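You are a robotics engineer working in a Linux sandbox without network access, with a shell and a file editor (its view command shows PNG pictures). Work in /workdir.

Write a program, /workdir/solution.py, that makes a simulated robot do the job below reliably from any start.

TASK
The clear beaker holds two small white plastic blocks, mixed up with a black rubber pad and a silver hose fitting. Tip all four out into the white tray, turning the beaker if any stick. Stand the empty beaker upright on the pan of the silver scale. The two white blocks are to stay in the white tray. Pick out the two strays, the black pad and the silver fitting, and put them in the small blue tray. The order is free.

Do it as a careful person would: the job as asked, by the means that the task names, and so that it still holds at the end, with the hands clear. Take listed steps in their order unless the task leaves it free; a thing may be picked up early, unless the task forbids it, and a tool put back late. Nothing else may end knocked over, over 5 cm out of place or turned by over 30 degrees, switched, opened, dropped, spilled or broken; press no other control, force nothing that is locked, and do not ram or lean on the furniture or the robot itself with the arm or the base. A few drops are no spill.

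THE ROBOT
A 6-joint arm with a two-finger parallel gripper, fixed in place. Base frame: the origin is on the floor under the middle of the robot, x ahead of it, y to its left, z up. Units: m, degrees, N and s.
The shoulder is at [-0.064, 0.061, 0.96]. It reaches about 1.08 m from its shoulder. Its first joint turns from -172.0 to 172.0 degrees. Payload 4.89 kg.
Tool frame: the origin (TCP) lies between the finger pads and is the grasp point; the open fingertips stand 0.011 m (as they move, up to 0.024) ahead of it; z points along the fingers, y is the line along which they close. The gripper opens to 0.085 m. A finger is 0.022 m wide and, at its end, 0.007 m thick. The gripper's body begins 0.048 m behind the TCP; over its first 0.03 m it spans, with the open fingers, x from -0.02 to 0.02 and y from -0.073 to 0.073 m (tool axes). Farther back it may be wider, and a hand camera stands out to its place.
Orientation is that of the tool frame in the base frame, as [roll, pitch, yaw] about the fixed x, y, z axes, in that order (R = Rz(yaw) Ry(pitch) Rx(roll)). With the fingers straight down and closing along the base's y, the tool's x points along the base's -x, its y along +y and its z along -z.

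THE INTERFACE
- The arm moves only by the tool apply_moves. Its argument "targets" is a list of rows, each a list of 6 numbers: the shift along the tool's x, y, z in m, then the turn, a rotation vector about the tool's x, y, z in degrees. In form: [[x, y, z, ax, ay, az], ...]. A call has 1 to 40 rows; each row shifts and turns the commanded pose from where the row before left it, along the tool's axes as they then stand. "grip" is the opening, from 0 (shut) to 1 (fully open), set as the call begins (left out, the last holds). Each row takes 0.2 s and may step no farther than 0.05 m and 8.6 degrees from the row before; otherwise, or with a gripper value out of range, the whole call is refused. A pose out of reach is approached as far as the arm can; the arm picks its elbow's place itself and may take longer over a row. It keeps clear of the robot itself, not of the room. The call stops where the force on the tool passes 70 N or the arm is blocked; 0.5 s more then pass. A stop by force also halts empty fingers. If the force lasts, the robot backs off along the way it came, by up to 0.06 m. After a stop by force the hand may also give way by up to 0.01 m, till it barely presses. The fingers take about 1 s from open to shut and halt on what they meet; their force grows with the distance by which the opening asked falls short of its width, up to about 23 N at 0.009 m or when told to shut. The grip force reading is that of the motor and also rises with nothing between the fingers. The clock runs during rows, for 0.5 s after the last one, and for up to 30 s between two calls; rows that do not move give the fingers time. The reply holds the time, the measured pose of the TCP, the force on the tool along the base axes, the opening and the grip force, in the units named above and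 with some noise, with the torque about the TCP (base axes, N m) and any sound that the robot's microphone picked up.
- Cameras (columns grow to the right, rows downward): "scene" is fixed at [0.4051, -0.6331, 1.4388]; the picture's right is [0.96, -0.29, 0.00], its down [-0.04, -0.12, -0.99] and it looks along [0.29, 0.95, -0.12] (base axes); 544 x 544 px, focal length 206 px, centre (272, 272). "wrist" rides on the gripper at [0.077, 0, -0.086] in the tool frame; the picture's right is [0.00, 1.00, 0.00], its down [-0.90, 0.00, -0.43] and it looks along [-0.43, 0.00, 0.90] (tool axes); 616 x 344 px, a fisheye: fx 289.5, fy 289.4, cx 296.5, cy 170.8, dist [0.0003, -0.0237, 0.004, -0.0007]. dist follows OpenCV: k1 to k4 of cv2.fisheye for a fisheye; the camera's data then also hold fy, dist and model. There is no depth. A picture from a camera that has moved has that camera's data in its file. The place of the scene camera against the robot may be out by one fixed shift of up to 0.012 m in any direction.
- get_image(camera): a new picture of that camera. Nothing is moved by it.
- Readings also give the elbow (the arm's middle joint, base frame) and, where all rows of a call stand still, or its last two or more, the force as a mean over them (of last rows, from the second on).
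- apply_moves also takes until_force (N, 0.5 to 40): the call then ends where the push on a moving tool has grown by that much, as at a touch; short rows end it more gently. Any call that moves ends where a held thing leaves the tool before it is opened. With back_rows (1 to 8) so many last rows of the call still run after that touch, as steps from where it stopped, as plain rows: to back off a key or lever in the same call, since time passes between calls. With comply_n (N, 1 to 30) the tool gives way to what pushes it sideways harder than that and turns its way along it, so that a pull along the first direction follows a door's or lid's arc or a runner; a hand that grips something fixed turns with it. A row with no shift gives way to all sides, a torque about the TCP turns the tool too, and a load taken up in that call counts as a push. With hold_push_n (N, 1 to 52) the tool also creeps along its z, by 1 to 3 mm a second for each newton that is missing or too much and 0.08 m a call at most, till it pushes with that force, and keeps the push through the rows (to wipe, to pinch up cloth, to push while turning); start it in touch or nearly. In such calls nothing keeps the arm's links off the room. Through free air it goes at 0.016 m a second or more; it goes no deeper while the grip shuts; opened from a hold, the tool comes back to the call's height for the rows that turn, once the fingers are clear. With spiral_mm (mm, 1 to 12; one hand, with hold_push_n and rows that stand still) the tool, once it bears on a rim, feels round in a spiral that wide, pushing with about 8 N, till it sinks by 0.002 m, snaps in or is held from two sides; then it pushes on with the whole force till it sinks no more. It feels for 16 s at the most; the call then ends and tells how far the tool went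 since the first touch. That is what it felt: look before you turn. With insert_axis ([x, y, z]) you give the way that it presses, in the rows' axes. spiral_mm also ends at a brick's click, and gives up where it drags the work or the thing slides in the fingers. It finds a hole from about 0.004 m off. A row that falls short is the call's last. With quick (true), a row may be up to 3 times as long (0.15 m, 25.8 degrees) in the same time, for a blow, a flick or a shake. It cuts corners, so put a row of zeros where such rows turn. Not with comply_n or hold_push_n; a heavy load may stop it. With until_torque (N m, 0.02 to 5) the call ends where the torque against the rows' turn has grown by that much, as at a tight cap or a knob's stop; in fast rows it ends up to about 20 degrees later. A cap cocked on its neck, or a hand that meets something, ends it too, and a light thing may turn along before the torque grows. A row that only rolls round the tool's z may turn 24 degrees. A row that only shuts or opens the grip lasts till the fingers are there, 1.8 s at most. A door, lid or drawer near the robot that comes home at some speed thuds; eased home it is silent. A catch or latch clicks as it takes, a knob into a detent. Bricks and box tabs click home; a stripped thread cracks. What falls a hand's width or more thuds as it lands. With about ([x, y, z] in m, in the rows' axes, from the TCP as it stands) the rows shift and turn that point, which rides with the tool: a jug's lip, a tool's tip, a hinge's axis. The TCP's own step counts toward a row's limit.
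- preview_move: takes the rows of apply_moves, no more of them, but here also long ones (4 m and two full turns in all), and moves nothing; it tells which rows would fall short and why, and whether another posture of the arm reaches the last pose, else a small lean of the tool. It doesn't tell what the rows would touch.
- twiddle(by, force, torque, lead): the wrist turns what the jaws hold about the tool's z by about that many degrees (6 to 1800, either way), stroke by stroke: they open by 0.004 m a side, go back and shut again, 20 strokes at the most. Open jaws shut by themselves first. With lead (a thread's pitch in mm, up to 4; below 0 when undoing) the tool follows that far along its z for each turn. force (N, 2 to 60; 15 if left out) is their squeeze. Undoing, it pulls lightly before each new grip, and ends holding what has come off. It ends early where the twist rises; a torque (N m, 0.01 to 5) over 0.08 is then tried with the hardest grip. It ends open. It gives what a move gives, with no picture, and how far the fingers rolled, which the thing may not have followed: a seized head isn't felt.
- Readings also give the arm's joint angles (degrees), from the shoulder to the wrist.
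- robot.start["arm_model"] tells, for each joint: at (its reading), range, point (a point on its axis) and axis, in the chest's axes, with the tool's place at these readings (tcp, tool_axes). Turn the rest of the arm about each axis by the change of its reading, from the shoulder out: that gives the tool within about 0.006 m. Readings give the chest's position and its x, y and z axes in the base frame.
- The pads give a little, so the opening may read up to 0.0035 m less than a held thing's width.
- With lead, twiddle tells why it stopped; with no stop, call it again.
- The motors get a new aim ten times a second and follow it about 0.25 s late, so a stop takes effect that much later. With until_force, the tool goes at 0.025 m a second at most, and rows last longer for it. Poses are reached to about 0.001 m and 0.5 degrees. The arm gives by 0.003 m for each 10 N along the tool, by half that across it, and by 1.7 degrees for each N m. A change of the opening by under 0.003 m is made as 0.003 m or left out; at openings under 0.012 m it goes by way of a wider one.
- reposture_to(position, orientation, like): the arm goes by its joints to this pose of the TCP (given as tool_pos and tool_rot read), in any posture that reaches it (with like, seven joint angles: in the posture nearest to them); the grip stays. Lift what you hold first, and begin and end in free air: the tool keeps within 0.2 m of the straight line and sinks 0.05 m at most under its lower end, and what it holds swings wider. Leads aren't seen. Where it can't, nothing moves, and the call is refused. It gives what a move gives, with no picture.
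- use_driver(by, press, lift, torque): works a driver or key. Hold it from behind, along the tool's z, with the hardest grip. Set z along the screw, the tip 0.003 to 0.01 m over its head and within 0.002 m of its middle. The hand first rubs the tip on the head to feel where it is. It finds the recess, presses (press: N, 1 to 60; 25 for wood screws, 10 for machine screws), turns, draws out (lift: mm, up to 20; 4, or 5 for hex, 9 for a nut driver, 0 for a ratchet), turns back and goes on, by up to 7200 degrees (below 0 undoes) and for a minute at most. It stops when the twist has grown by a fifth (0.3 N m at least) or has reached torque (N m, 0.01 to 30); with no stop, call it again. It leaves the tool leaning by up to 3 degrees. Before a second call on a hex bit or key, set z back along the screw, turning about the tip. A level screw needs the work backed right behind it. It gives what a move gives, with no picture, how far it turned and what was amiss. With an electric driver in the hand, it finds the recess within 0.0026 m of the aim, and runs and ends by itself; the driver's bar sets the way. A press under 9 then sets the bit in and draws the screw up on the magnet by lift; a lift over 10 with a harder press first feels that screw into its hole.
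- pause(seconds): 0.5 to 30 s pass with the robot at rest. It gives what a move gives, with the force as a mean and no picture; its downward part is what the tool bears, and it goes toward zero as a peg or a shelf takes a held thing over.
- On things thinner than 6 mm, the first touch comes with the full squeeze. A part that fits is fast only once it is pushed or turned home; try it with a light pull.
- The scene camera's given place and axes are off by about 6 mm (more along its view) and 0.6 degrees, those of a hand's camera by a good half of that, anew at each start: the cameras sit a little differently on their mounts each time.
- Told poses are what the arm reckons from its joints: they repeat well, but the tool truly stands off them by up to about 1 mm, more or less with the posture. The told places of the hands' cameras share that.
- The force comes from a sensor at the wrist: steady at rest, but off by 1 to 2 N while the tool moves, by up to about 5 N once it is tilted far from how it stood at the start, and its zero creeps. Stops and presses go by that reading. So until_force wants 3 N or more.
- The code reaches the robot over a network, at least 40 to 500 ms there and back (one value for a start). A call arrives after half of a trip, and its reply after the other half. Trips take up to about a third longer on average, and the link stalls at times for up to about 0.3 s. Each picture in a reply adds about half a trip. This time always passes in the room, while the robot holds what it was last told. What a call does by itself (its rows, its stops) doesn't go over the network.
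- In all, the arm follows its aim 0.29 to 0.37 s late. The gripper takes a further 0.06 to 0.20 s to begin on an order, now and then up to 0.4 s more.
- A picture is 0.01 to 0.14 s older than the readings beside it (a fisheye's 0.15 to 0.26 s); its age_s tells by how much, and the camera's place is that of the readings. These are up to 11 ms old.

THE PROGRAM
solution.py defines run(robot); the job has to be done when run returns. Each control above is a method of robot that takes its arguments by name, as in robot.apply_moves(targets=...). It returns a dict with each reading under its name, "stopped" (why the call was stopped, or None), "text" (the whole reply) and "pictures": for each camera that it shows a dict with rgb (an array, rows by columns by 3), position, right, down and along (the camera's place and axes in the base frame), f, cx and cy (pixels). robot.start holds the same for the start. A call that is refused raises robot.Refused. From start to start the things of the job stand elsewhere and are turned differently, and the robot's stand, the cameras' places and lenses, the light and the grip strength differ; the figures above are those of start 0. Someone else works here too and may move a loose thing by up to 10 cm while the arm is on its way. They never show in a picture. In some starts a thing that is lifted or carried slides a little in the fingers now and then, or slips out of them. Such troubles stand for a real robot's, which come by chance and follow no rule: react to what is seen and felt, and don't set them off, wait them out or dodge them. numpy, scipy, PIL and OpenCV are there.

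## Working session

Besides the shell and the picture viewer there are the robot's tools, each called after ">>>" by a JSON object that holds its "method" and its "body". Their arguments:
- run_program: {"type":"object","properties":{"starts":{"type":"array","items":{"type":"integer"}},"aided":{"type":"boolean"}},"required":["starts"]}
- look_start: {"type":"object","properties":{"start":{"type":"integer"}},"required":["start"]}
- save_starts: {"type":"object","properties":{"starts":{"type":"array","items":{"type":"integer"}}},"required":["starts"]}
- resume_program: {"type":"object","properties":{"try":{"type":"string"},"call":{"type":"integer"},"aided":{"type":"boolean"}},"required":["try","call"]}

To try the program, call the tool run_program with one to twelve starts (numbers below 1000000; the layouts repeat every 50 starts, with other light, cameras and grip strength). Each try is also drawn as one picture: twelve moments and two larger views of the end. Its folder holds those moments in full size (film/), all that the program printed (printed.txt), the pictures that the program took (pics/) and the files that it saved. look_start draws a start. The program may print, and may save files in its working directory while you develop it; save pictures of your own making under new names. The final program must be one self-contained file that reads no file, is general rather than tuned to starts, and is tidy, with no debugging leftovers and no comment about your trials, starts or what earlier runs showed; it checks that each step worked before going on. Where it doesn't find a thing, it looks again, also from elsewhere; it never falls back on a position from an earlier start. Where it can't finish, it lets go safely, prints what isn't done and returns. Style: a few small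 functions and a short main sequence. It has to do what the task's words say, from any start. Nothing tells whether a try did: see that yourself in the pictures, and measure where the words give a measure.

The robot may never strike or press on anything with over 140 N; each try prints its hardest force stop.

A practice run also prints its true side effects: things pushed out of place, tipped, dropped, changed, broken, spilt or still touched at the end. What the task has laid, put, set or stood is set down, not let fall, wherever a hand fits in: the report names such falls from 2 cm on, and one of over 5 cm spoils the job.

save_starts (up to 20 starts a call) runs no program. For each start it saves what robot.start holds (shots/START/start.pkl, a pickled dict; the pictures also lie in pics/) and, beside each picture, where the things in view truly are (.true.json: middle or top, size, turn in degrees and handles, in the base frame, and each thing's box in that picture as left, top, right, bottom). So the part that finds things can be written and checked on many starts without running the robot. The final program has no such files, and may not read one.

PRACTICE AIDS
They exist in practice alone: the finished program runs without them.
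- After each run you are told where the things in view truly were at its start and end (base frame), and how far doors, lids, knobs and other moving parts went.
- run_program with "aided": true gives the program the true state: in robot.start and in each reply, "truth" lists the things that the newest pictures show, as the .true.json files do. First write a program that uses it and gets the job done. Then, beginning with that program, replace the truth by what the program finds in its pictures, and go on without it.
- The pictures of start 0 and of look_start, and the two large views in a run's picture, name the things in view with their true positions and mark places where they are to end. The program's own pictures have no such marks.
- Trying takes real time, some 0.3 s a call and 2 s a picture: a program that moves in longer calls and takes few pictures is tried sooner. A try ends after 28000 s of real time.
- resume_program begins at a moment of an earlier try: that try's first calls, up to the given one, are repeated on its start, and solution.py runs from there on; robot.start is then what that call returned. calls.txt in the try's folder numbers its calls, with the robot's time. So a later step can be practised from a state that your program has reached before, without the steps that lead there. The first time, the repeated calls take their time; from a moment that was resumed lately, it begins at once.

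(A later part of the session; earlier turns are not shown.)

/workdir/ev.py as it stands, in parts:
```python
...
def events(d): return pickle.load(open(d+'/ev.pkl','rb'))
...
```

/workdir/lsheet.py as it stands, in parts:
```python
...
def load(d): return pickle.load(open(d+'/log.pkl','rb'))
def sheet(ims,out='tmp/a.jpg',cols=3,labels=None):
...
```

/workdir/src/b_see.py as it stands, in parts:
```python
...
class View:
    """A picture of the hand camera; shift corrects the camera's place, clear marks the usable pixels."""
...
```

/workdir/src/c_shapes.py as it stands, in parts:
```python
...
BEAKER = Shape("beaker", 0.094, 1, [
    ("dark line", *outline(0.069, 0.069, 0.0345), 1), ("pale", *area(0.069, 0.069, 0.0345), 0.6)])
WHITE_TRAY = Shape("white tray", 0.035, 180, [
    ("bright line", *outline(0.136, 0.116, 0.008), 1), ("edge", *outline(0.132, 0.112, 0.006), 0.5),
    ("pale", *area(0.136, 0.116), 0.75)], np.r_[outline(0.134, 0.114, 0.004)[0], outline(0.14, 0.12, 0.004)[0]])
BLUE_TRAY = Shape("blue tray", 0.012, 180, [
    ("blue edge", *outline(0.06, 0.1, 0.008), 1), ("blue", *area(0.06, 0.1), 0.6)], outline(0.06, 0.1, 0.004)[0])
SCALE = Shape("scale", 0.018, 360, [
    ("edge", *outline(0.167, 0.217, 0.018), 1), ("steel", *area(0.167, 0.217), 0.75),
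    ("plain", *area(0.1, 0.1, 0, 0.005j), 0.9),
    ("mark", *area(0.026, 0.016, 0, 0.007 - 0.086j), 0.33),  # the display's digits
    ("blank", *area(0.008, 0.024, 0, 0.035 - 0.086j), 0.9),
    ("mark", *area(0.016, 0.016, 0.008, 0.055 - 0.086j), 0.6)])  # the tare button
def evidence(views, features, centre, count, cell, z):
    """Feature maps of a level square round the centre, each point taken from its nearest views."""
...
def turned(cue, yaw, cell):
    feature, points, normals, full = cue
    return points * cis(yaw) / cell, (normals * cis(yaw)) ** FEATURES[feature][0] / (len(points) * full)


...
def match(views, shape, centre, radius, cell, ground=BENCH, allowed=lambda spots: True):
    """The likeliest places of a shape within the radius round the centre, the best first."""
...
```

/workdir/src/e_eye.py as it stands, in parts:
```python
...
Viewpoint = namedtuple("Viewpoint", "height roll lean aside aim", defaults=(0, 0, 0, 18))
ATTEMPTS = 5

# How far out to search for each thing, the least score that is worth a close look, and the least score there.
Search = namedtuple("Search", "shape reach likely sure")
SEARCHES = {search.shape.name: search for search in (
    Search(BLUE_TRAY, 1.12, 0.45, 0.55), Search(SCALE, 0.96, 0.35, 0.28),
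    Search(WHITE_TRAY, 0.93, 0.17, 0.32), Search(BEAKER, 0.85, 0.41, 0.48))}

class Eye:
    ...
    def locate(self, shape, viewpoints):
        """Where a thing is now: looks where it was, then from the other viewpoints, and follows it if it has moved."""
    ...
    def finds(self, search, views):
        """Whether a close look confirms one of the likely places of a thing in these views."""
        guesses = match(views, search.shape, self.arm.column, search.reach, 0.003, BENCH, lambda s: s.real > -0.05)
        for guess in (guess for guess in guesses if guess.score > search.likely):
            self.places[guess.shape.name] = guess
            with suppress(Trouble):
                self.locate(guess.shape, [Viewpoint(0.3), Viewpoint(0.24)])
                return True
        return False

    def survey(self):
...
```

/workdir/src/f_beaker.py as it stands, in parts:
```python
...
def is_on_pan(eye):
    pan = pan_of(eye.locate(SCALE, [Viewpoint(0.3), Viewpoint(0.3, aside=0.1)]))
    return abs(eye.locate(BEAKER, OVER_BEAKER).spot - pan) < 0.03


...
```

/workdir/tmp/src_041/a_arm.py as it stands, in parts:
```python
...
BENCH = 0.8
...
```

View /workdir/tmp/b.jpg

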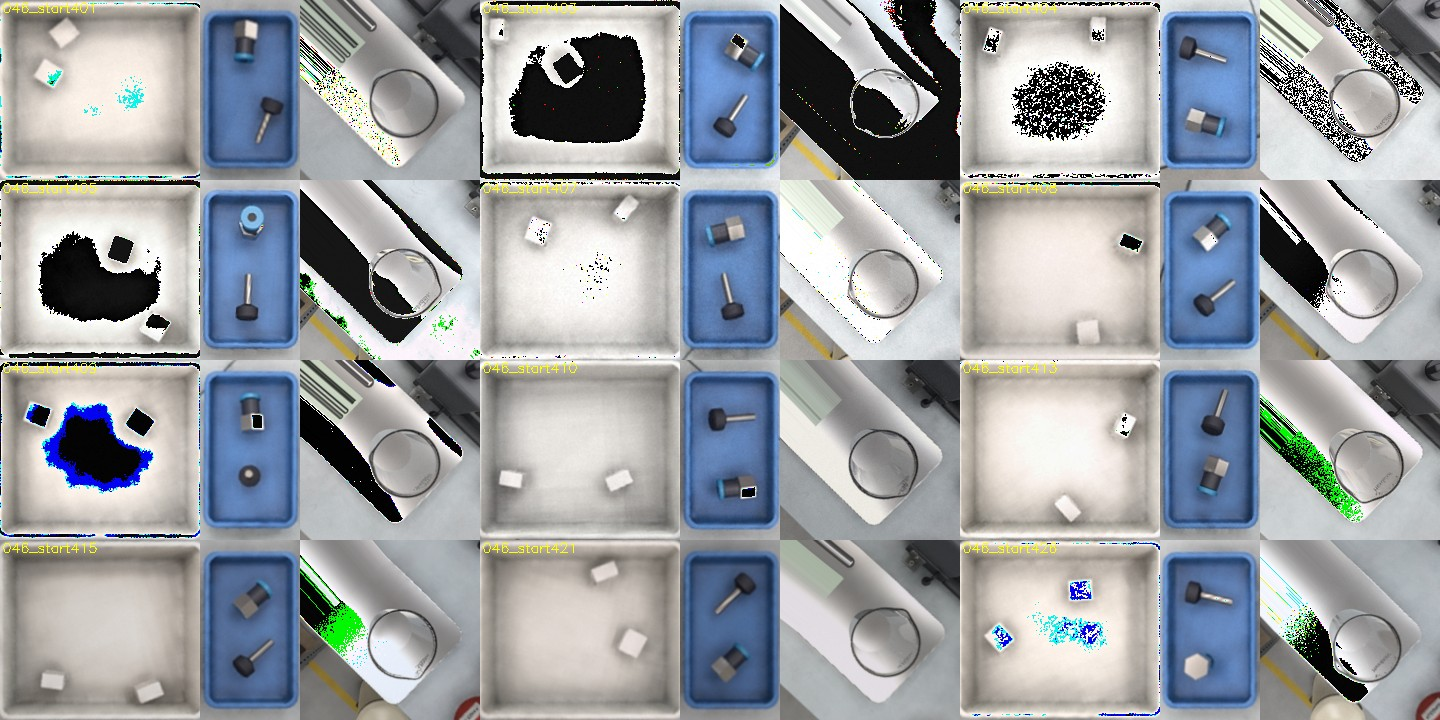

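```bash
cd /workdir && cat > t_g3.py <<'E'
from ev import *
def cues(views,shape,spot,yaw,cell=.0015):
    size=max(abs(c[1]).max() for c in shape.cues);m=int(size/cell)+3
    spots,maps=evidence(views,{c[0] for c in shape.cues},spot,m,cell,BENCH+shape.height)
    o=[]
    for cue in shape.cues:
        off,w=turned(cue,yaw,cell)
        v=ndimage.map_coordinates(maps[cue[0]],[m+off.imag,m+off.real],order=1)
        o.append(round(float(np.vdot(w,v).real),2))
    return o
if __name__=='__main__':
  d='runs/046_start403'
  E=events(d);L=load(d);cal=[e for e in E if e['kind']=='calibrate'][0]['out'];ims=[];lab=[]
  for e in E:
    if e['kind']=='match' and e['name']=='scale':
        vs=[View(x['pic'],*cal) for x in (L[:7] if e['nviews']>1 else [L[e['pic']]])]
        for s,y,sc in e['out'][:2 if e['nviews']>1 else 1]:
            print(e['pic'],e['at'][-30:],np.round(s,3),round(y),round(sc,2),cues(vs,SCALE,s,y,.003 if e['nviews']>1 else .0015))
        if e['nviews']==1: ims.append(L[e['pic']]['pic']['rgb']);lab.append(str(e['pic']))
  sheet(ims[:4],'tmp/a.jpg',2,lab)
E
python t_g3.py
```

```text
7 attempts/survey/finds (0.565+0.465j) 313 0.41 [0.51, 1.33, 1.11, 0.79, 1.06, 0.98]
7 attempts/survey/finds (0.764-0.026j) 216 0.39 [0.44, 1.33, 1.0, 1.0, 0.89, 0.94]
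8 attempts/survey/finds/locate (0.552+0.472j) 317 0.2 [0.21, 1.33, 1.11, 1.01, 1.04, 0.99]
9 attempts/survey/finds/locate (0.566+0.465j) 315 0.35 [0.59, 1.33, 1.1, 1.16, 0.58, 1.35]
17 empts/weigh/past_beaker/locate (0.567+0.466j) 315 0.62 [0.88, 1.33, 1.11, 1.24, 1.11, 1.36]
19 ttempts/weigh/is_on_pan/locate (0.563+0.463j) 318 0.28 [0.33, 1.33, 1.11, 1.15, 0.76, 1.04]
20 ttempts/weigh/is_on_pan/locate (0.564+0.466j) 315 0.5 [0.49, 1.32, 1.11, 1.98, 1.11, 1.46]
29 ttempts/weigh/is_on_pan/locate (0.558+0.474j) 314 0.36 [0.36, 1.33, 1.11, 1.53, 1.07, 1.0]
```

View /workdir/tmp/a.jpg

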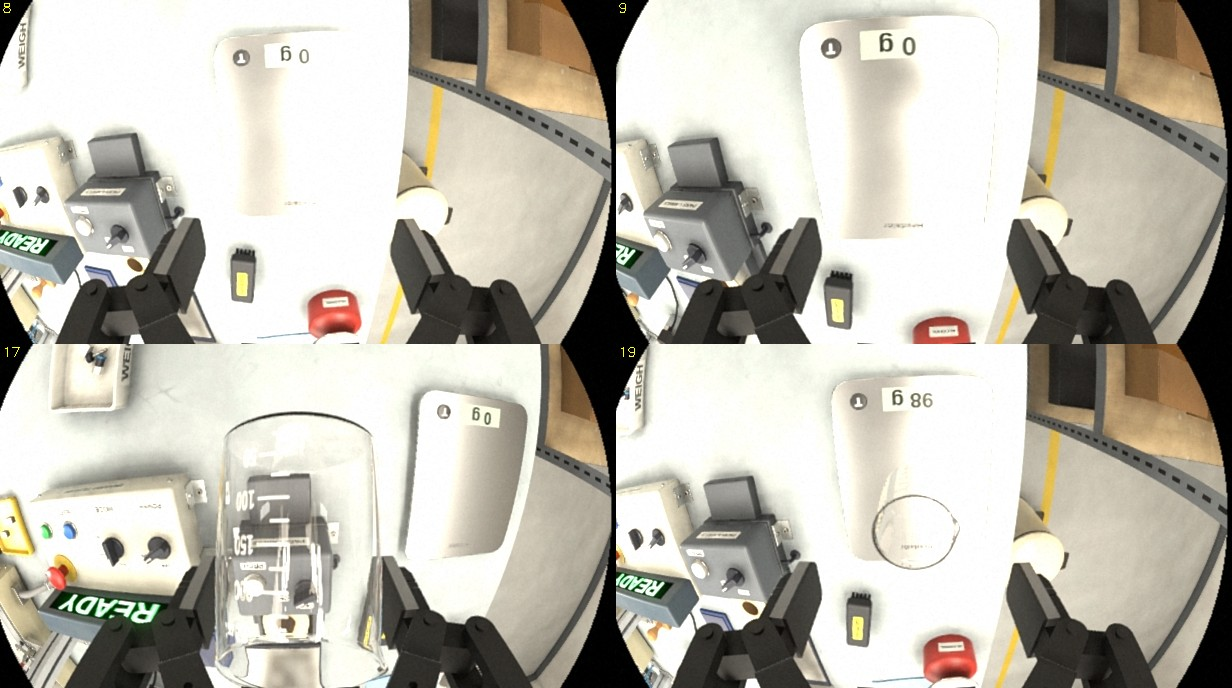

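```bash
cd /workdir && cat > t_g4.py <<'E'
from t_g3 import *
import glob
rows=[]
for d in sorted(glob.glob('runs/04[456]_*'))[int(sys.argv[1])::2]:
  E=events(d);L=load(d);cal=[e for e in E if e['kind']=='calibrate'][0]['out']
  e=[e for e in E if e['kind']=='match' and e['name']=='white tray' and e['nviews']==1][0]
  v=View(L[e['pic']]['pic'],*cal)
  o=match([v],SCALE,e['out'][0][0],.13,.0015)
  if o: print(d[5:],round(o[0].score,2),round(abs(o[0].spot-e['out'][0][0]),3),cues([v],SCALE,o[0].spot,o[0].yaw),flush=True)
E
(OMP_NUM_THREADS=1 timeout 550 python t_g4.py 0 > tmp/g0.txt & OMP_NUM_THREADS=1 timeout 550 python t_g4.py 1 > tmp/g1.txt; wait); cat tmp/g0.txt tmp/g1.txt | sort -k2 -r | head -12
```

```text
046_start401 0.36 0.045 [0.4, 1.33, 0.95, 1.01, 0.92, 0.97]
044_start302 0.33 0.04 [0.49, 1.32, 0.96, 1.57, 0.7, 1.04]
045_start184 0.32 0.04 [0.42, 1.33, 0.93, 1.08, 0.78, 1.2]
045_start170 0.31 0.041 [0.36, 1.32, 0.87, 1.0, 1.0, 1.08]
046_start409 0.31 0.04 [0.43, 1.3, 0.97, 1.0, 0.71, 1.49]
045_start167 0.3 0.041 [0.4, 1.29, 1.05, 1.05, 0.75, 1.39]
046_start410 0.3 0.041 [0.37, 1.29, 0.98, 1.0, 0.86, 1.35]
045_start162 0.3 0.039 [0.32, 1.32, 1.07, 0.99, 0.93, 1.11]
045_start178 0.29 0.043 [0.41, 1.33, 0.89, 1.05, 0.8, 1.0]
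045_start177 0.29 0.04 [0.4, 1.28, 0.95, 1.05, 0.75, 1.29]
046_start421 0.29 0.038 [0.34, 1.32, 1.0, 1.0, 0.87, 1.17]
044_start331 0.29 0.032 [0.39, 1.32, 1.07, 0.87, 0.89, 1.08]
```

```bash
cd /workdir && cp -r src tmp/src_046 && python - <<'E'
def sub(p,a,b):
    s=open(p).read();assert s.count(a)==1,(p,a);open(p,'w').write(s.replace(a,b))
sub('src/e_eye.py','''    Search(BLUE_TRAY, 1.12, 0.45, 0.55), Search(SCALE, 0.96, 0.35, 0.28),
    Search(WHITE_TRAY, 0.93, 0.17, 0.32), Search(BEAKER, 0.85, 0.41, 0.48))}''',
'''    Search(BLUE_TRAY, 1.12, 0.45, 0.55), Search(WHITE_TRAY, 0.93, 0.17, 0.32),
    Search(SCALE, 0.96, 0.3, 0.28), Search(BEAKER, 0.85, 0.41, 0.48))}''')
sub('src/e_eye.py','''ATTEMPTS = 5
''','''OUT_OF_GLARE = Viewpoint(0.3, aside=-0.2)
ATTEMPTS = 5
''')
sub('src/e_eye.py','''        guesses = match(views, search.shape, self.arm.column, search.reach, 0.003, BENCH, lambda s: s.real > -0.05)
        for guess in (guess for guess in guesses if guess.score > search.likely):
            self.places[guess.shape.name] = guess
            with suppress(Trouble):
                self.locate(guess.shape, [Viewpoint(0.3), Viewpoint(0.24)])
                return True
        return False
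''','''        trays = [place.spot for name, place in self.places.items() if "tray" in name]
        for guess in match(views, search.shape, self.arm.column, search.reach, 0.003, BENCH, lambda s: s.real > -0.05):
            if guess.score > search.likely and all(abs(guess.spot - tray) > 0.08 for tray in trays):
                self.places[guess.shape.name] = guess
                with suppress(Trouble):
                    self.locate(guess.shape, [Viewpoint(0.3), Viewpoint(0.24), OUT_OF_GLARE])
                    return True
        return False
''')
sub('src/f_beaker.py','[Viewpoint(0.3), Viewpoint(0.3, aside=0.1)]))','[Viewpoint(0.3), Viewpoint(0.3, aside=0.1), OUT_OF_GLARE]))')
E
cat > t_g5.py <<'E'
from ev import *
import glob
rows=[]
for d in sorted(glob.glob('runs/04[456]_*')):
  E=events(d)
  w=[e for e in E if e['kind']=='match' and e['name']=='white tray' and e['nviews']==1][0]['out'][0][0]
  e=[e for e in E if e['kind']=='match' and e['name']=='scale' and e['nviews']>1][0]
  f=[o for o in e['out'][1:] if abs(o[0]-w)>.08]
  rows.append((round(float(f[0][2]),2),d[5:],np.round(f[0][0],2),round(float(e['out'][0][2]),2)))
for r in sorted(rows,reverse=True,key=lambda r:r[0])[:8]: print(*r)
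E
python t_g5.py
```

```text
0.33 045_start166 (0.51-0.47j) 0.88
0.28 044_start269 (0.46+0.3j) 0.73
0.28 046_start426 (0.7+0.66j) 0.85
0.24 045_start177 (0.85+0.55j) 0.69
0.23 044_start225 (0.58+0.2j) 0.57
0.22 046_start403 (0.37+0.36j) 0.41
0.21 044_start150 (0.75+0.08j) 0.55
0.21 044_start331 (0.55+0.1j) 0.68
```

```bash
cd /workdir && sed -i 's/Search(SCALE, 0.96, 0.3, 0.28)/Search(SCALE, 0.96, 0.33, 0.28)/' src/e_eye.py && ./build.sh dev && sed -i 's/\[Viewpoint(0.3), Viewpoint(0.24), OUT_OF_GLARE\]/[OUT_OF_GLARE, Viewpoint(0.3), Viewpoint(0.24)]/; s/\[Viewpoint(0.3), Viewpoint(0.3, aside=0.1), OUT_OF_GLARE\]/[OUT_OF_GLARE, Viewpoint(0.3), Viewpoint(0.3, aside=0.1)]/' solution.py && grep -n OUT_OF_GLARE solution.py
```

```text
1077 solution.py
560:OUT_OF_GLARE = Viewpoint(0.3, aside=-0.2)
630:                    self.locate(guess.shape, [OUT_OF_GLARE, Viewpoint(0.3), Viewpoint(0.24)])
806:    pan = pan_of(eye.locate(SCALE, [OUT_OF_GLARE, Viewpoint(0.3), Viewpoint(0.3, aside=0.1)]))
```

>>> {"method": "run_program", "body": {"starts": [429,430,432,433,436,437,439,403,314,229,239,326]}}

```text
start 429: the program ran to its end; ended at 318 s after 138 calls; force stops 0; side effects: none; picture: runs/047_start429/film.png
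truly, at the start (base frame, m): lab beaker middle [0.577, 0.062, 0.847], turned -65.0 degrees; weighing tray middle [0.782, -0.048, 0.817], turned -76.0 degrees; bench scale pan top [0.615, 0.485, 0.818], turned -45.0 degrees; weighing tray top [0.782, -0.048, 0.804], turned -76.0 degrees; spacer tray middle [0.979, -0.216, 0.807], turned 66.0 degrees; bench scale tare button middle [0.581, 0.373, 0.819], slid to -0.0 (shut 0.0, open 0.002); bench scale middle [0.602, 0.472, 0.809], turned -45.0 degrees; printer switch middle [0.708, 0.375, 0.895], turned to 60.0 degrees (shut 0.0, open 60.0)
truly, at the end (base frame, m): lab beaker middle [0.611, 0.478, 0.865], turned -10.0 degrees; weighing tray middle [0.782, -0.048, 0.817], turned -75.0 degrees; bench scale pan top [0.615, 0.485, 0.818], turned -45.0 degrees; guide block middle [0.832, -0.079, 0.809], turned 101.0 degrees; weighing tray top [0.782, -0.048, 0.804], turned -75.0 degrees; guide block middle [0.778, 0.005, 0.812], turned 40.0 degrees; spare clamp pad middle [0.998, -0.223, 0.819], turned 95.0 degrees; spacer tray middle [0.973, -0.216, 0.807], turned 70.0 degrees; hose fitting middle [0.96, -0.209, 0.811], turned 88.0 degrees; reset button middle [0.884, 0.113, 0.86], slid to -0.0 (shut 0.0, open 0.004); start button middle [0.925, 0.072, 0.86], slid to -0.0 (shut 0.0, open 0.004); mode dial middle [0.849, 0.184, 0.864], turned to 0.0 degrees (shut 0.0, open 120.0); emergency stop button middle [0.965, 0.124, 0.878], slid to 0.0 (shut 0.0, open 0.008); tester power switch middle [0.8, 0.232, 0.864], turned to 60.0 degrees (shut 0.0, open 60.0); plug-in relay middle [1.061, -0.064, 0.81], turned 135.0 degrees; print button middle [0.743, 0.329, 0.89], slid to -0.0 (shut 0.0, open 0.004)
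truly, parts that move: bench scale tare button slides from 0 (shut) to 2 (open) mm: -0 at the start, -0 to -0 on the way, -0 at the end; printer switch turns from 0 (shut) to 60 (open) degrees: 60 at the start, 60 to 60 on the way, 60 at the end; print button slides from 0 (shut) to 4 (open) mm: -0 at the start, -0 to -0 on the way, -0 at the end; start button slides from 0 (shut) to 4 (open) mm: -0 at the start, -0 to -0 on the way, -0 at the end; reset button slides from 0 (shut) to 4 (open) mm: -0 at the start, -0 to -0 on the way, -0 at the end; tester power switch turns from 0 (shut) to 60 (open) degrees: 60 at the start, 60 to 60 on the way, 60 at the end; mode dial turns from 0 (shut) to 120 (open) degrees: 0 at the start, 0 to 0 on the way, 0 at the end; emergency stop button slides from 0 (shut) to 8 (open) mm: 0 at the start, 0 to 0 on the way, 0 at the end

start 430: the program ran to its end; ended at 324 s after 135 calls; force stops 0; side effects: none; picture: runs/047_start430/film.png
truly, at the start (base frame, m): lab beaker middle [0.568, 0.201, 0.847], turned -81.0 degrees; weighing tray middle [0.689, 0.012, 0.817], turned -19.0 degrees; bench scale pan top [0.571, 0.53, 0.818], turned -45.0 degrees; weighing tray top [0.689, 0.012, 0.804], turned -19.0 degrees; guide block middle [0.585, 0.206, 0.809], turned -81.0 degrees; spare clamp pad middle [0.587, 0.189, 0.819], turned -81.0 degrees; spacer tray middle [1.044, -0.327, 0.807], turned -148.0 degrees; bench scale tare button middle [0.536, 0.417, 0.819], slid to -0.0 (shut 0.0, open 0.002); printer switch middle [0.743, 0.34, 0.895], turned to 60.0 degrees (shut 0.0, open 60.0)
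truly, at the end (base frame, m): lab beaker middle [0.566, 0.527, 0.865], turned -48.0 degrees; weighing tray middle [0.69, 0.011, 0.817], turned -19.0 degrees; bench scale pan top [0.571, 0.53, 0.818], turned -45.0 degrees; guide block middle [0.727, 0.014, 0.812], turned 138.0 degrees; weighing tray top [0.69, 0.011, 0.804], turned -19.0 degrees; guide block middle [0.72, -0.009, 0.809], turned 59.0 degrees; spare clamp pad middle [1.062, -0.346, 0.809], turned 70.0 degrees; spacer tray middle [1.044, -0.327, 0.807], turned -148.0 degrees; hose fitting middle [1.04, -0.316, 0.811], turned -109.0 degrees; tester power switch middle [0.836, 0.197, 0.864], turned to 60.0 degrees (shut 0.0, open 60.0); mode dial middle [0.884, 0.148, 0.864], turned to 0.0 degrees (shut 0.0, open 120.0); reset button middle [0.919, 0.078, 0.86], slid to -0.0 (shut 0.0, open 0.004); print button middle [0.779, 0.293, 0.89], slid to -0.0 (shut 0.0, open 0.004); start button middle [0.96, 0.037, 0.86], slid to -0.0 (shut 0.0, open 0.004); printer switch middle [0.743, 0.34, 0.895], turned to 60.0 degrees (shut 0.0, open 60.0); emergency stop button middle [1.001, 0.088, 0.878], slid to 0.0 (shut 0.0, open 0.008)
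truly, parts that move: bench scale tare button slides from 0 (shut) to 2 (open) mm: -0 at the start, -0 to -0 on the way, -0 at the end; printer switch turns from 0 (shut) to 60 (open) degrees: 60 at the start, 60 to 60 on the way, 60 at the end; print button slides from 0 (shut) to 4 (open) mm: -0 at the start, -0 to -0 on the way, -0 at the end; start button slides from 0 (shut) to 4 (open) mm: -0 at the start, -0 to -0 on the way, -0 at the end; mode dial turns from 0 (shut) to 120 (open) degrees: 0 at the start, 0 to 0 on the way, 0 at the end; tester power switch turns from 0 (shut) to 60 (open) degrees: 60 at the start, 60 to 60 on the way, 60 at the end; alcohol dispenser dish slides from 0 (shut) to 12 (open) mm: -0 at the start, -0 to -0 on the way, -0 at the end; emergency stop button slides from 0 (shut) to 8 (open) mm: 0 at the start, 0 to 0 on the way, 0 at the end

start 432: the program ran to its end; ended at 322 s after 135 calls; force stops 0; side effects: none; picture: runs/047_start432/film.png
truly, at the start (base frame, m): lab beaker middle [0.528, 0.145, 0.847], turned -131.0 degrees; weighing tray middle [0.648, 0.049, 0.817], turned -62.0 degrees; bench scale pan top [0.508, 0.663, 0.818], turned -45.0 degrees; weighing tray top [0.648, 0.049, 0.804], turned -62.0 degrees; spacer tray middle [0.894, -0.102, 0.807], turned -15.0 degrees
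truly, at the end (base frame, m): lab beaker middle [0.509, 0.661, 0.865], turned -68.0 degrees; weighing tray middle [0.648, 0.049, 0.817], turned -62.0 degrees; bench scale pan top [0.508, 0.663, 0.818], turned -45.0 degrees; guide block middle [0.669, 0.058, 0.809], turned 131.0 degrees; weighing tray top [0.648, 0.049, 0.804], turned -62.0 degrees; guide block middle [0.636, -0.017, 0.813], turned -142.0 degrees; spare clamp pad middle [0.896, -0.086, 0.809], turned -63.0 degrees; spacer tray middle [0.887, -0.106, 0.807], turned -14.0 degrees; hose fitting middle [0.887, -0.118, 0.811], turned 99.0 degrees; start button middle [0.819, 0.249, 0.86], slid to -0.0 (shut 0.0, open 0.004); reset button middle [0.778, 0.29, 0.86], slid to -0.0 (shut 0.0, open 0.004); mode dial middle [0.742, 0.361, 0.864], turned to 0.0 degrees (shut 0.0, open 120.0); emergency stop button middle [0.859, 0.301, 0.878], slid to 0.0 (shut 0.0, open 0.008); tester power switch middle [0.694, 0.409, 0.864], turned to 60.0 degrees (shut 0.0, open 60.0); plug-in relay middle [0.955, 0.113, 0.81], turned 135.0 degrees
truly, parts that move: printer switch turns from 0 (shut) to 60 (open) degrees: 60 at the start, 60 to 60 on the way, 60 at the end; tester power switch turns from 0 (shut) to 60 (open) degrees: 60 at the start, 60 to 60 on the way, 60 at the end; mode dial turns from 0 (shut) to 120 (open) degrees: 0 at the start, 0 to 0 on the way, 0 at the end; reset button slides from 0 (shut) to 4 (open) mm: -0 at the start, -0 to -0 on the way, -0 at the end; emergency stop button slides from 0 (shut) to 8 (open) mm: 0 at the start, 0 to 0 on the way, 0 at the end; start button slides from 0 (shut) to 4 (open) mm: -0 at the start, -0 to -0 on the way, -0 at the end; alcohol dispenser dish slides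 from 0 (shut) to 12 (open) mm: -0 at the start, -0 to -0 on the way, -0 at the end; fan rotor turns from 0 (shut) to 360 (open) degrees: 0 at the start, 0 to 0 on the way, 0 at the end

start 433: the program ran to its end; ended at 520 s after 256 calls; force stops 0; side effects: none; picture: runs/047_start433/film.png
truly, at the start (base frame, m): lab beaker middle [0.475, 0.332, 0.847], turned -21.0 degrees; weighing tray middle [0.751, 0.062, 0.817], turned 71.0 degrees; bench scale pan top [0.576, 0.548, 0.818], turned -45.0 degrees; weighing tray top [0.751, 0.062, 0.804], turned 71.0 degrees; guide block middle [0.479, 0.348, 0.809], turned -20.0 degrees; spare clamp pad middle [0.495, 0.342, 0.819], turned -20.0 degrees; spacer tray middle [0.966, 0.006, 0.807], turned 16.0 degrees
truly, at the end (base frame, m): lab beaker middle [0.572, 0.544, 0.865], turned 16.0 degrees; weighing tray middle [0.751, 0.062, 0.817], turned 72.0 degrees; bench scale pan top [0.576, 0.548, 0.818], turned -45.0 degrees; guide block middle [0.737, 0.039, 0.813], turned -21.0 degrees; weighing tray top [0.751, 0.062, 0.804], turned 72.0 degrees; guide block middle [0.761, 0.09, 0.809], turned 96.0 degrees; spare clamp pad middle [0.975, -0.014, 0.809], turned -103.0 degrees; spacer tray middle [0.966, 0.005, 0.807], turned 16.0 degrees; hose fitting middle [0.964, 0.028, 0.811], turned 99.0 degrees; reset button middle [0.955, 0.184, 0.86], slid to -0.0 (shut 0.0, open 0.004); mode dial middle [0.919, 0.255, 0.864], turned to 0.0 degrees (shut 0.0, open 120.0); tester power switch middle [0.871, 0.303, 0.864], turned to 60.0 degrees (shut 0.0, open 60.0); start button middle [0.996, 0.143, 0.86], slid to -0.0 (shut 0.0, open 0.004); print button middle [0.814, 0.4, 0.89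], slid to -0.0 (shut 0.0, open 0.004); emergency stop button middle [1.036, 0.194, 0.878], slid to 0.0 (shut 0.0, open 0.008); printer switch middle [0.779, 0.446, 0.895], turned to 60.0 degrees (shut 0.0, open 60.0)
truly, parts that move: bench scale tare button slides from 0 (shut) to 2 (open) mm: -0 at the start, -0 to -0 on the way, -0 at the end; emergency stop button slides from 0 (shut) to 8 (open) mm: 0 at the start, 0 to 0 on the way, 0 at the end; start button slides from 0 (shut) to 4 (open) mm: -0 at the start, -0 to -0 on the way, -0 at the end; reset button slides from 0 (shut) to 4 (open) mm: -0 at the start, -0 to -0 on the way, -0 at the end; tester power switch turns from 0 (shut) to 60 (open) degrees: 60 at the start, 60 to 60 on the way, 60 at the end; mode dial turns from 0 (shut) to 120 (open) degrees: 0 at the start, 0 to 0 on the way, 0 at the end; alcohol dispenser dish slides from 0 (shut) to 12 (open) mm: -0 at the start, -0 to -0 on the way, -0 at the end; printer switch turns from 0 (shut) to 60 (open) degrees: 60 at the start, 60 to 60 on the way, 60 at the end
trouble: the white tray did not show
trouble: the white tray did not show

start 436: the program ran to its end; ended at 226 s after 124 calls; force stops 0; side effects: none; picture: runs/047_start436/film.png
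truly, at the start (base frame, m): lab beaker middle [0.548, 0.283, 0.847], turned -174.0 degrees; weighing tray middle [0.853, -0.057, 0.817], turned -164.0 degrees; bench scale pan top [0.669, 0.573, 0.818], turned -45.0 degrees; weighing tray top [0.853, -0.057, 0.804], turned -164.0 degrees; spacer tray middle [1.047, -0.116, 0.807], turned 22.0 degrees
truly, at the end (base frame, m): lab beaker middle [0.548, 0.283, 0.847], turned -174.0 degrees; weighing tray middle [0.853, -0.057, 0.817], turned -164.0 degrees; bench scale pan top [0.669, 0.573, 0.818], turned -45.0 degrees; weighing tray top [0.853, -0.057, 0.804], turned -164.0 degrees; spacer tray middle [1.047, -0.116, 0.807], turned 22.0 degrees
truly, parts that move: tester power switch turns from 0 (shut) to 60 (open) degrees: 60 at the start, 60 to 60 on the way, 60 at the end; reset button slides from 0 (shut) to 4 (open) mm: -0 at the start, -0 to -0 on the way, -0 at the end; emergency stop button slides from 0 (shut) to 8 (open) mm: 0 at the start, 0 to 0 on the way, 0 at the end; start button slides from 0 (shut) to 4 (open) mm: -0 at the start, -0 to -0 on the way, -0 at the end; alcohol dispenser dish slides from 0 (shut) to 12 (open) mm: -0 at the start, -0 to -0 on the way, -0 at the end; printer switch turns from 0 (shut) to 60 (open) degrees: 60 at the start, 60 to 60 on the way, 60 at the end; print button slides from 0 (shut) to 4 (open) mm: -0 at the start, -0 to -0 on the way, -0 at the end; mode dial turns from 0 (shut) to 120 (open) degrees: 0 at the start, 0 to 0 on the way, 0 at the end
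trouble: the white tray did not show
trouble: the white tray did not show
trouble: the arm fell short
trouble: the arm fell short
trouble: the arm fell short
Stopped, because the arm fell short. Not done: tip the beaker out; stand it on the scale; get all four parts into the white tray; move the strays to the blue tray; leave the beaker on the pan; leave the two blocks in the white tray
trouble: the arm fell short

start 437: the program ran to its end; ended at 346 s after 141 calls; force stops 0; side effects: none; picture: runs/047_start437/film.png
truly, at the start (base frame, m): lab beaker middle [0.521, 0.141, 0.847], turned 70.0 degrees; weighing tray middle [0.825, 0.057, 0.817], turned -38.0 degrees; bench scale pan top [0.59, 0.581, 0.818], turned -45.0 degrees; weighing tray top [0.825, 0.057, 0.804], turned -38.0 degrees; spacer tray middle [1.035, -0.266, 0.807], turned -154.0 degrees
truly, at the end (base frame, m): lab beaker middle [0.587, 0.576, 0.865], turned 132.0 degrees; weighing tray middle [0.825, 0.057, 0.817], turned -38.0 degrees; bench scale pan top [0.59, 0.581, 0.818], turned -45.0 degrees; guide block middle [0.848, 0.084, 0.809], turned 125.0 degrees; weighing tray top [0.825, 0.057, 0.804], turned -38.0 degrees; guide block middle [0.773, 0.046, 0.813], turned 154.0 degrees; spare clamp pad middle [1.031, -0.248, 0.809], turned -83.0 degrees; spacer tray middle [1.035, -0.266, 0.807], turned -154.0 degrees; hose fitting middle [1.048, -0.287, 0.811], turned 84.0 degrees; reset button middle [0.884, 0.184, 0.86], slid to -0.0 (shut 0.0, open 0.004); start button middle [0.925, 0.143, 0.86], slid to -0.0 (shut 0.0, open 0.004); mode dial middle [0.849, 0.255, 0.864], turned to 0.0 degrees (shut 0.0, open 120.0); emergency stop button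 middle [0.965, 0.194, 0.878], slid to 0.0 (shut 0.0, open 0.008); tester power switch middle [0.8, 0.303, 0.864], turned to 60.0 degrees (shut 0.0, open 60.0); plug-in relay middle [1.061, 0.007, 0.81], turned 135.0 degrees; print button middle [0.743, 0.4, 0.89], slid to -0.0 (shut 0.0, open 0.004)
truly, parts that move: bench scale tare button slides from 0 (shut) to 2 (open) mm: -0 at the start, -0 to -0 on the way, -0 at the end; emergency stop button slides from 0 (shut) to 8 (open) mm: 0 at the start, 0 to 0 on the way, 0 at the end; mode dial turns from 0 (shut) to 120 (open) degrees: 0 at the start, 0 to 0 on the way, 0 at the end; start button slides from 0 (shut) to 4 (open) mm: -0 at the start, -0 to -0 on the way, -0 at the end; reset button slides from 0 (shut) to 4 (open) mm: -0 at the start, -0 to -0 on the way, -0 at the end; printer switch turns from 0 (shut) to 60 (open) degrees: 60 at the start, 60 to 60 on the way, 60 at the end; tester power switch turns from 0 (shut) to 60 (open) degrees: 60 at the start, 60 to 60 on the way, 60 at the end; alcohol dispenser dish slides from 0 (shut) to 12 (open) mm: -0 at the start, -0 to -0 on the way, -0 at the end

start 439: the program ran to its end; ended at 349 s after 147 calls; force stops 0; side effects: none; picture: runs/047_start439/film.png
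truly, at the start (base frame, m): lab beaker middle [0.642, 0.288, 0.847], turned 111.0 degrees; weighing tray middle [0.771, 0.103, 0.817], turned -79.0 degrees; bench scale pan top [0.612, 0.513, 0.818], turned -45.0 degrees; weighing tray top [0.771, 0.103, 0.804], turned -79.0 degrees; spacer tray middle [0.926, 0.028, 0.807], turned -7.0 degrees; bench scale tare button middle [0.578, 0.401, 0.819], slid to -0.0 (shut 0.0, open 0.002); bench scale middle [0.6, 0.501, 0.809], turned -45.0 degrees; printer switch middle [0.814, 0.411, 0.895], turned to 60.0 degrees (shut 0.0, open 60.0); print button middle [0.849, 0.364, 0.89], slid to -0.0 (shut 0.0, open 0.004)
truly, at the end (base frame, m): lab beaker middle [0.614, 0.507, 0.865], turned 128.0 degrees; weighing tray middle [0.771, 0.102, 0.817], turned -79.0 degrees; bench scale pan top [0.612, 0.513, 0.818], turned -45.0 degrees; guide block middle [0.796, 0.156, 0.809], turned 82.0 degrees; weighing tray top [0.771, 0.102, 0.804], turned -79.0 degrees; guide block middle [0.772, 0.106, 0.809], turned 167.0 degrees; spare clamp pad middle [0.931, 0.049, 0.819], turned 130.0 degrees; spacer tray middle [0.926, 0.028, 0.807], turned -7.0 degrees; hose fitting middle [0.927, 0.008, 0.811], turned -78.0 degrees; tester power switch middle [0.907, 0.267, 0.864], turned to 60.0 degrees (shut 0.0, open 60.0); mode dial middle [0.955, 0.219, 0.864], turned to 0.0 degrees (shut 0.0, open 120.0); reset button middle [0.99, 0.148, 0.86], slid to -0.0 (shut 0.0, open 0.004); print button middle [0.849, 0.364, 0.89], slid to -0.0 (shut 0.0, open 0.004); start button middle [1.031, 0.107, 0.86], slid to -0.0 (shut 0.0, open 0.004); printer switch middle [0.814, 0.411, 0.895], turned to 60.0 degrees (shut 0.0, open 60.0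); emergency stop button middle [1.071, 0.159, 0.878], slid to 0.0 (shut 0.0, open 0.008)
truly, parts that move: bench scale tare button slides from 0 (shut) to 2 (open) mm: -0 at the start, -0 to -0 on the way, -0 at the end; printer switch turns from 0 (shut) to 60 (open) degrees: 60 at the start, 60 to 60 on the way, 60 at the end; print button slides from 0 (shut) to 4 (open) mm: -0 at the start, -0 to -0 on the way, -0 at the end; emergency stop button slides from 0 (shut) to 8 (open) mm: 0 at the start, 0 to 0 on the way, 0 at the end; start button slides from 0 (shut) to 4 (open) mm: -0 at the start, -0 to -0 on the way, -0 at the end; reset button slides from 0 (shut) to 4 (open) mm: -0 at the start, -0 to -0 on the way, -0 at the end; mode dial turns from 0 (shut) to 120 (open) degrees: 0 at the start, 0 to 0 on the way, 0 at the end; tester power switch turns from 0 (shut) to 60 (open) degrees: 60 at the start, 60 to 60 on the way, 60 at the end

start 403: the program ran to its end; ended at 345 s after 140 calls; force stops 0; side effects: none; picture: runs/047_start403/film.png
truly, at the start (base frame, m): lab beaker middle [0.52, 0.187, 0.847], turned -81.0 degrees; weighing tray middle [0.759, 0.005, 0.817], turned 34.0 degrees; bench scale pan top [0.578, 0.479, 0.818], turned -45.0 degrees; weighing tray top [0.759, 0.005, 0.804], turned 34.0 degrees; spare clamp pad middle [0.539, 0.175, 0.819], turned -81.0 degrees; spacer tray middle [1.022, -0.301, 0.807], turned -131.0 degrees; bench scale tare button middle [0.544, 0.367, 0.819], slid to -0.0 (shut 0.0, open 0.002); bench scale middle [0.566, 0.467, 0.809], turned -45.0 degrees; printer switch middle [0.779, 0.375, 0.895], turned to 60.0 degrees (shut 0.0, open 60.0)
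truly, at the end (base frame, m): lab beaker middle [0.578, 0.479, 0.865], turned -36.0 degrees; weighing tray middle [0.759, 0.005, 0.817], turned 34.0 degrees; bench scale pan top [0.578, 0.479, 0.818], turned -45.0 degrees; guide block middle [0.813, -0.008, 0.809], turned 9.0 degrees; weighing tray top [0.759, 0.005, 0.804], turned 34.0 degrees; guide block middle [0.785, -0.029, 0.812], turned -45.0 degrees; spare clamp pad middle [1.039, -0.317, 0.819], turned -80.0 degrees; spacer tray middle [1.021, -0.302, 0.807], turned -131.0 degrees; hose fitting middle [1.01, -0.288, 0.811], turned -5.0 degrees; reset button middle [0.955, 0.113, 0.86], slid to -0.0 (shut 0.0, open 0.004); mode dial middle [0.919, 0.184, 0.864], turned to 0.0 degrees (shut 0.0, open 120.0); tester power switch middle [0.871, 0.232, 0.864], turned to 60.0 degrees (shut 0.0, open 60.0); start button middle [0.996, 0.072, 0.86], slid to -0.0 (shut 0.0, open 0.004); print button middle [0.814, 0.329, 0.89], slid to -0.0 (shut 0.0, open 0.004); emergency stop button middle [1.036, 0.124, 0.878], slid to 0.0 (shut 0.0, open 0.008); printer switch middle [0.779, 0.375, 0.895], turned to 60.0 degrees (shut 0.0, open 60.0)
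truly, parts that move: bench scale tare button slides from 0 (shut) to 2 (open) mm: -0 at the start, -0 to -0 on the way, -0 at the end; printer switch turns from 0 (shut) to 60 (open) degrees: 60 at the start, 60 to 60 on the way, 60 at the end; start button slides from 0 (shut) to 4 (open) mm: -0 at the start, -0 to -0 on the way, -0 at the end; reset button slides from 0 (shut) to 4 (open) mm: -0 at the start, -0 to -0 on the way, -0 at the end; mode dial turns from 0 (shut) to 120 (open) degrees: 0 at the start, 0 to 0 on the way, 0 at the end; tester power switch turns from 0 (shut) to 60 (open) degrees: 60 at the start, 60 to 60 on the way, 60 at the end; emergency stop button slides from 0 (shut) to 8 (open) mm: 0 at the start, 0 to 0 on the way, 0 at the end; print button slides from 0 (shut) to 4 (open) mm: -0 at the start, -0 to -0 on the way, -0 at the end

start 314: the program ran to its end; ended at 335 s after 136 calls; force stops 0; side effects: none; picture: runs/047_start314/film.png
truly, at the start (base frame, m): lab beaker middle [0.569, 0.276, 0.847], turned -45.0 degrees; weighing tray middle [0.788, 0.053, 0.817], turned 82.0 degrees; bench scale pan top [0.556, 0.528, 0.818], turned -45.0 degrees; weighing tray top [0.788, 0.053, 0.804], turned 82.0 degrees; guide block middle [0.58, 0.29, 0.809], turned -45.0 degrees; spare clamp pad middle [0.592, 0.278, 0.819], turned -45.0 degrees; spacer tray middle [1.016, -0.295, 0.807], turned -44.0 degrees; hose fitting middle [0.573, 0.261, 0.815], turned -45.0 degrees; bench scale tare button middle [0.522, 0.416, 0.819], slid to -0.0 (shut 0.0, open 0.002); printer switch middle [0.743, 0.411, 0.895], turned to 60.0 degrees (shut 0.0, open 60.0); print button middle [0.779, 0.364, 0.89], slid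 to -0.0 (shut 0.0, open 0.004); bench scale middle [0.544, 0.515, 0.809], turned -45.0 degrees
truly, at the end (base frame, m): lab beaker middle [0.558, 0.526, 0.865], turned -27.0 degrees; weighing tray middle [0.788, 0.053, 0.817], turned 82.0 degrees; bench scale pan top [0.556, 0.528, 0.818], turned -45.0 degrees; guide block middle [0.809, 0.099, 0.809], turned 65.0 degrees; weighing tray top [0.788, 0.053, 0.804], turned 82.0 degrees; guide block middle [0.756, 0.036, 0.809], turned -112.0 degrees; spare clamp pad middle [1.037, -0.281, 0.819], turned 39.0 degrees; spacer tray middle [1.016, -0.295, 0.807], turned -44.0 degrees; hose fitting middle [1.007, -0.311, 0.811], turned 171.0 degrees; reset button middle [0.919, 0.148, 0.86], slid to -0.0 (shut 0.0, open 0.004); mode dial middle [0.884, 0.219, 0.864], turned to 0.0 degrees (shut 0.0, open 120.0); start button middle [0.96, 0.107, 0.86], slid to -0.0 (shut 0.0, open 0.004); tester power switch middle [0.836, 0.267, 0.864], turned to 60.0 degrees (shut 0.0, open 60.0); emergency stop button middle [1.001, 0.159, 0.878], slid to 0.0 (shut 0.0, open 0.008); print button middle [0.779, 0.364, 0.89], slid to -0.0 (shut 0.0, open 0.004); printer switch middle [0.743, 0.411, 0.895], turned to 60.0 degrees (shut 0.0, open 60.0)
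truly, parts that move: bench scale tare button slides from 0 (shut) to 2 (open) mm: -0 at the start, -0 to -0 on the way, -0 at the end; printer switch turns from 0 (shut) to 60 (open) degrees: 60 at the start, 60 to 60 on the way, 60 at the end; print button slides from 0 (shut) to 4 (open) mm: -0 at the start, -0 to -0 on the way, -0 at the end; emergency stop button slides from 0 (shut) to 8 (open) mm: 0 at the start, 0 to 0 on the way, 0 at the end; start button slides from 0 (shut) to 4 (open) mm: -0 at the start, -0 to -0 on the way, -0 at the end; reset button slides from 0 (shut) to 4 (open) mm: -0 at the start, -0 to -0 on the way, -0 at the end; mode dial turns from 0 (shut) to 120 (open) degrees: 0 at the start, 0 to 0 on the way, 0 at the end; tester power switch turns from 0 (shut) to 60 (open) degrees: 60 at the start, 60 to 60 on the way, 60 at the end

start 229: the program ran to its end; ended at 634 s after 278 calls; force stops 0; side effects: none; picture: runs/047_start229/film.png
truly, at the start (base frame, m): lab beaker middle [0.577, 0.062, 0.847], turned -65.0 degrees; weighing tray middle [0.782, -0.048, 0.817], turned -76.0 degrees; bench scale pan top [0.615, 0.485, 0.818], turned -45.0 degrees; weighing tray top [0.782, -0.048, 0.804], turned -76.0 degrees; spacer tray middle [0.979, -0.216, 0.807], turned 66.0 degrees; printer switch middle [0.708, 0.375, 0.895], turned to 60.0 degrees (shut 0.0, open 60.0); bench scale tare button middle [0.581, 0.373, 0.819], slid to -0.0 (shut 0.0, open 0.002); print button middle [0.743, 0.329, 0.89], slid to -0.0 (shut 0.0, open 0.004); bench scale middle [0.602, 0.472, 0.809], turned -45.0 degrees; tester power switch middle [0.8, 0.232, 0.864], turned to 60.0 degrees (shut 0.0, open 60.0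)
truly, at the end (base frame, m): lab beaker middle [0.614, 0.484, 0.865], turned -11.0 degrees; weighing tray middle [0.782, -0.048, 0.817], turned -76.0 degrees; bench scale pan top [0.615, 0.485, 0.818], turned -45.0 degrees; guide block middle [0.803, -0.012, 0.809], turned 84.0 degrees; weighing tray top [0.782, -0.048, 0.804], turned -76.0 degrees; guide block middle [0.798, -0.011, 0.822], turned -12.0 degrees; spare clamp pad middle [0.962, -0.209, 0.809], turned -31.0 degrees; spacer tray middle [0.979, -0.216, 0.807], turned 66.0 degrees; hose fitting middle [1.005, -0.22, 0.811], turned -91.0 degrees; start button middle [0.925, 0.072, 0.86], slid to -0.0 (shut 0.0, open 0.004); reset button middle [0.884, 0.113, 0.86], slid to -0.0 (shut 0.0, open 0.004); emergency stop button middle [0.965, 0.124, 0.878], slid to 0.0 (shut 0.0, open 0.008); plug-in relay middle [1.061, -0.064, 0.81], turned 135.0 degrees; mode dial middle [0.849, 0.184, 0.864], turned to 0.0 degrees (shut 0.0, open 120.0); relay tray middle [1.089, -0.071, 0.809], turned 135.0 degrees
truly, parts that move: printer switch turns from 0 (shut) to 60 (open) degrees: 60 at the start, 60 to 60 on the way, 60 at the end; bench scale tare button slides from 0 (shut) to 2 (open) mm: -0 at the start, -0 to -0 on the way, -0 at the end; print button slides from 0 (shut) to 4 (open) mm: -0 at the start, -0 to -0 on the way, -0 at the end; tester power switch turns from 0 (shut) to 60 (open) degrees: 60 at the start, 60 to 60 on the way, 60 at the end; start button slides from 0 (shut) to 4 (open) mm: -0 at the start, -0 to -0 on the way, -0 at the end; reset button slides from 0 (shut) to 4 (open) mm: -0 at the start, -0 to -0 on the way, -0 at the end; mode dial turns from 0 (shut) to 120 (open) degrees: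 0 at the start, 0 to 0 on the way, 0 at the end; emergency stop button slides from 0 (shut) to 8 (open) mm: 0 at the start, 0 to 0 on the way, 0 at the end
trouble: the fingers did not get down between the parts
trouble: the fingers did not get down between the parts

start 239: the program ran to its end; ended at 325 s after 137 calls; force stops 0; side effects: none; picture: runs/047_start239/film.png
truly, at the start (base frame, m): lab beaker middle [0.642, 0.288, 0.847], turned 111.0 degrees; weighing tray middle [0.771, 0.103, 0.817], turned -79.0 degrees; bench scale pan top [0.612, 0.513, 0.818], turned -45.0 degrees; weighing tray top [0.771, 0.103, 0.804], turned -79.0 degrees; spacer tray middle [0.926, 0.028, 0.807], turned -7.0 degrees
truly, at the end (base frame, m): lab beaker middle [0.609, 0.511, 0.865], turned 131.0 degrees; weighing tray middle [0.771, 0.102, 0.817], turned -79.0 degrees; bench scale pan top [0.612, 0.513, 0.818], turned -45.0 degrees; guide block middle [0.808, 0.087, 0.812], turned 93.0 degrees; weighing tray top [0.771, 0.102, 0.804], turned -79.0 degrees; guide block middle [0.749, 0.044, 0.813], turned -78.0 degrees; spare clamp pad middle [0.928, 0.045, 0.809], turned 82.0 degrees; spacer tray middle [0.926, 0.024, 0.807], turned -6.0 degrees; hose fitting middle [0.927, 0.004, 0.811], turned -170.0 degrees; tester power switch middle [0.907, 0.267, 0.864], turned to 60.0 degrees (shut 0.0, open 60.0); mode dial middle [0.955, 0.219, 0.864], turned to 0.0 degrees (shut 0.0, open 120.0); reset button middle [0.99, 0.148, 0.86], slid to -0.0 (shut 0.0, open 0.004); print button middle [0.849, 0.364, 0.89], slid to -0.0 (shut 0.0, open 0.004); start button middle [1.031, 0.107, 0.86], slid to -0.0 (shut 0.0, open 0.004);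 printer switch middle [0.814, 0.411, 0.895], turned to 60.0 degrees (shut 0.0, open 60.0); emergency stop button middle [1.071, 0.159, 0.878], slid to 0.0 (shut 0.0, open 0.008)
truly, parts that move: bench scale tare button slides from 0 (shut) to 2 (open) mm: -0 at the start, -0 to -0 on the way, -0 at the end; emergency stop button slides from 0 (shut) to 8 (open) mm: 0 at the start, 0 to 0 on the way, 0 at the end; mode dial turns from 0 (shut) to 120 (open) degrees: 0 at the start, 0 to 0 on the way, 0 at the end; start button slides from 0 (shut) to 4 (open) mm: -0 at the start, -0 to -0 on the way, -0 at the end; reset button slides from 0 (shut) to 4 (open) mm: -0 at the start, -0 to -0 on the way, -0 at the end; tester power switch turns from 0 (shut) to 60 (open) degrees: 60 at the start, 60 to 60 on the way, 60 at the end; printer switch turns from 0 (shut) to 60 (open) degrees: 60 at the start, 60 to 60 on the way, 60 at the end; print button slides from 0 (shut) to 4 (open) mm: -0 at the start, -0 to -0 on the way, -0 at the end

start 326: the program ran to its end; ended at 329 s after 139 calls; force stops 0; side effects: none; picture: runs/047_start326/film.png
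truly, at the start (base frame, m): lab beaker middle [0.446, 0.308, 0.847], turned -65.0 degrees; weighing tray middle [0.813, 0.151, 0.817], turned -47.0 degrees; bench scale pan top [0.634, 0.608, 0.818], turned -45.0 degrees; weighing tray top [0.813, 0.151, 0.804], turned -47.0 degrees; spacer tray middle [1.003, -0.075, 0.807], turned 176.0 degrees; parts bin middle [0.014, 0.75, 1.093], turned 135.0 degrees; bench scale tare button middle [0.599, 0.496, 0.819], slid to -0.0 (shut 0.0, open 0.002)
truly, at the end (base frame, m): lab beaker middle [0.628, 0.603, 0.865], turned -31.0 degrees; weighing tray middle [0.813, 0.151, 0.817], turned -47.0 degrees; bench scale pan top [0.634, 0.608, 0.818], turned -45.0 degrees; guide block middle [0.851, 0.13, 0.812], turned 24.0 degrees; weighing tray top [0.813, 0.151, 0.804], turned -47.0 degrees; guide block middle [0.835, 0.144, 0.812], turned -19.0 degrees; spare clamp pad middle [1.006, -0.097, 0.819], turned 61.0 degrees; spacer tray middle [1.003, -0.075, 0.807], turned 176.0 degrees; hose fitting middle [1.009, -0.054, 0.815], turned -113.0 degrees; tester power switch middle [0.907, 0.267, 0.864], turned to 60.0 degrees (shut 0.0, open 60.0); mode dial middle [0.955, 0.219, 0.864], turned to 0.0 degrees (shut 0.0, open 120.0); print button middle [0.849, 0.364, 0.89], slid to -0.0 (shut 0.0, open 0.004); reset button middle [0.99, 0.148, 0.86], slid to -0.0 (shut 0.0, open 0.004); printer switch middle [0.814, 0.411, 0.895], turned to 60.0 degrees (shut 0.0, open 60.0); start button middle [1.031, 0.107, 0.86], slid to -0.0 (shut 0.0, open 0.004); emergency stop button middle [1.071, 0.159, 0.878], slid to 0.0 (shut 0.0, open 0.008)
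truly, parts that move: bench scale tare button slides from 0 (shut) to 2 (open) mm: -0 at the start, -0 to -0 on the way, -0 at the end; start button slides from 0 (shut) to 4 (open) mm: -0 at the start, -0 to -0 on the way, -0 at the end; reset button slides from 0 (shut) to 4 (open) mm: -0 at the start, -0 to -0 on the way, -0 at the end; mode dial turns from 0 (shut) to 120 (open) degrees: 0 at the start, 0 to 0 on the way, 0 at the end; emergency stop button slides from 0 (shut) to 8 (open) mm: 0 at the start, 0 to 0 on the way, 0 at the end; tester power switch turns from 0 (shut) to 60 (open) degrees: 60 at the start, 60 to 60 on the way, 60 at the end; print button slides from 0 (shut) to 4 (open) mm: -0 at the start, -0 to -0 on the way, -0 at the end; printer switch turns from 0 (shut) to 60 (open) degrees: 60 at the start, 60 to 60 on the way, 60 at the end
```

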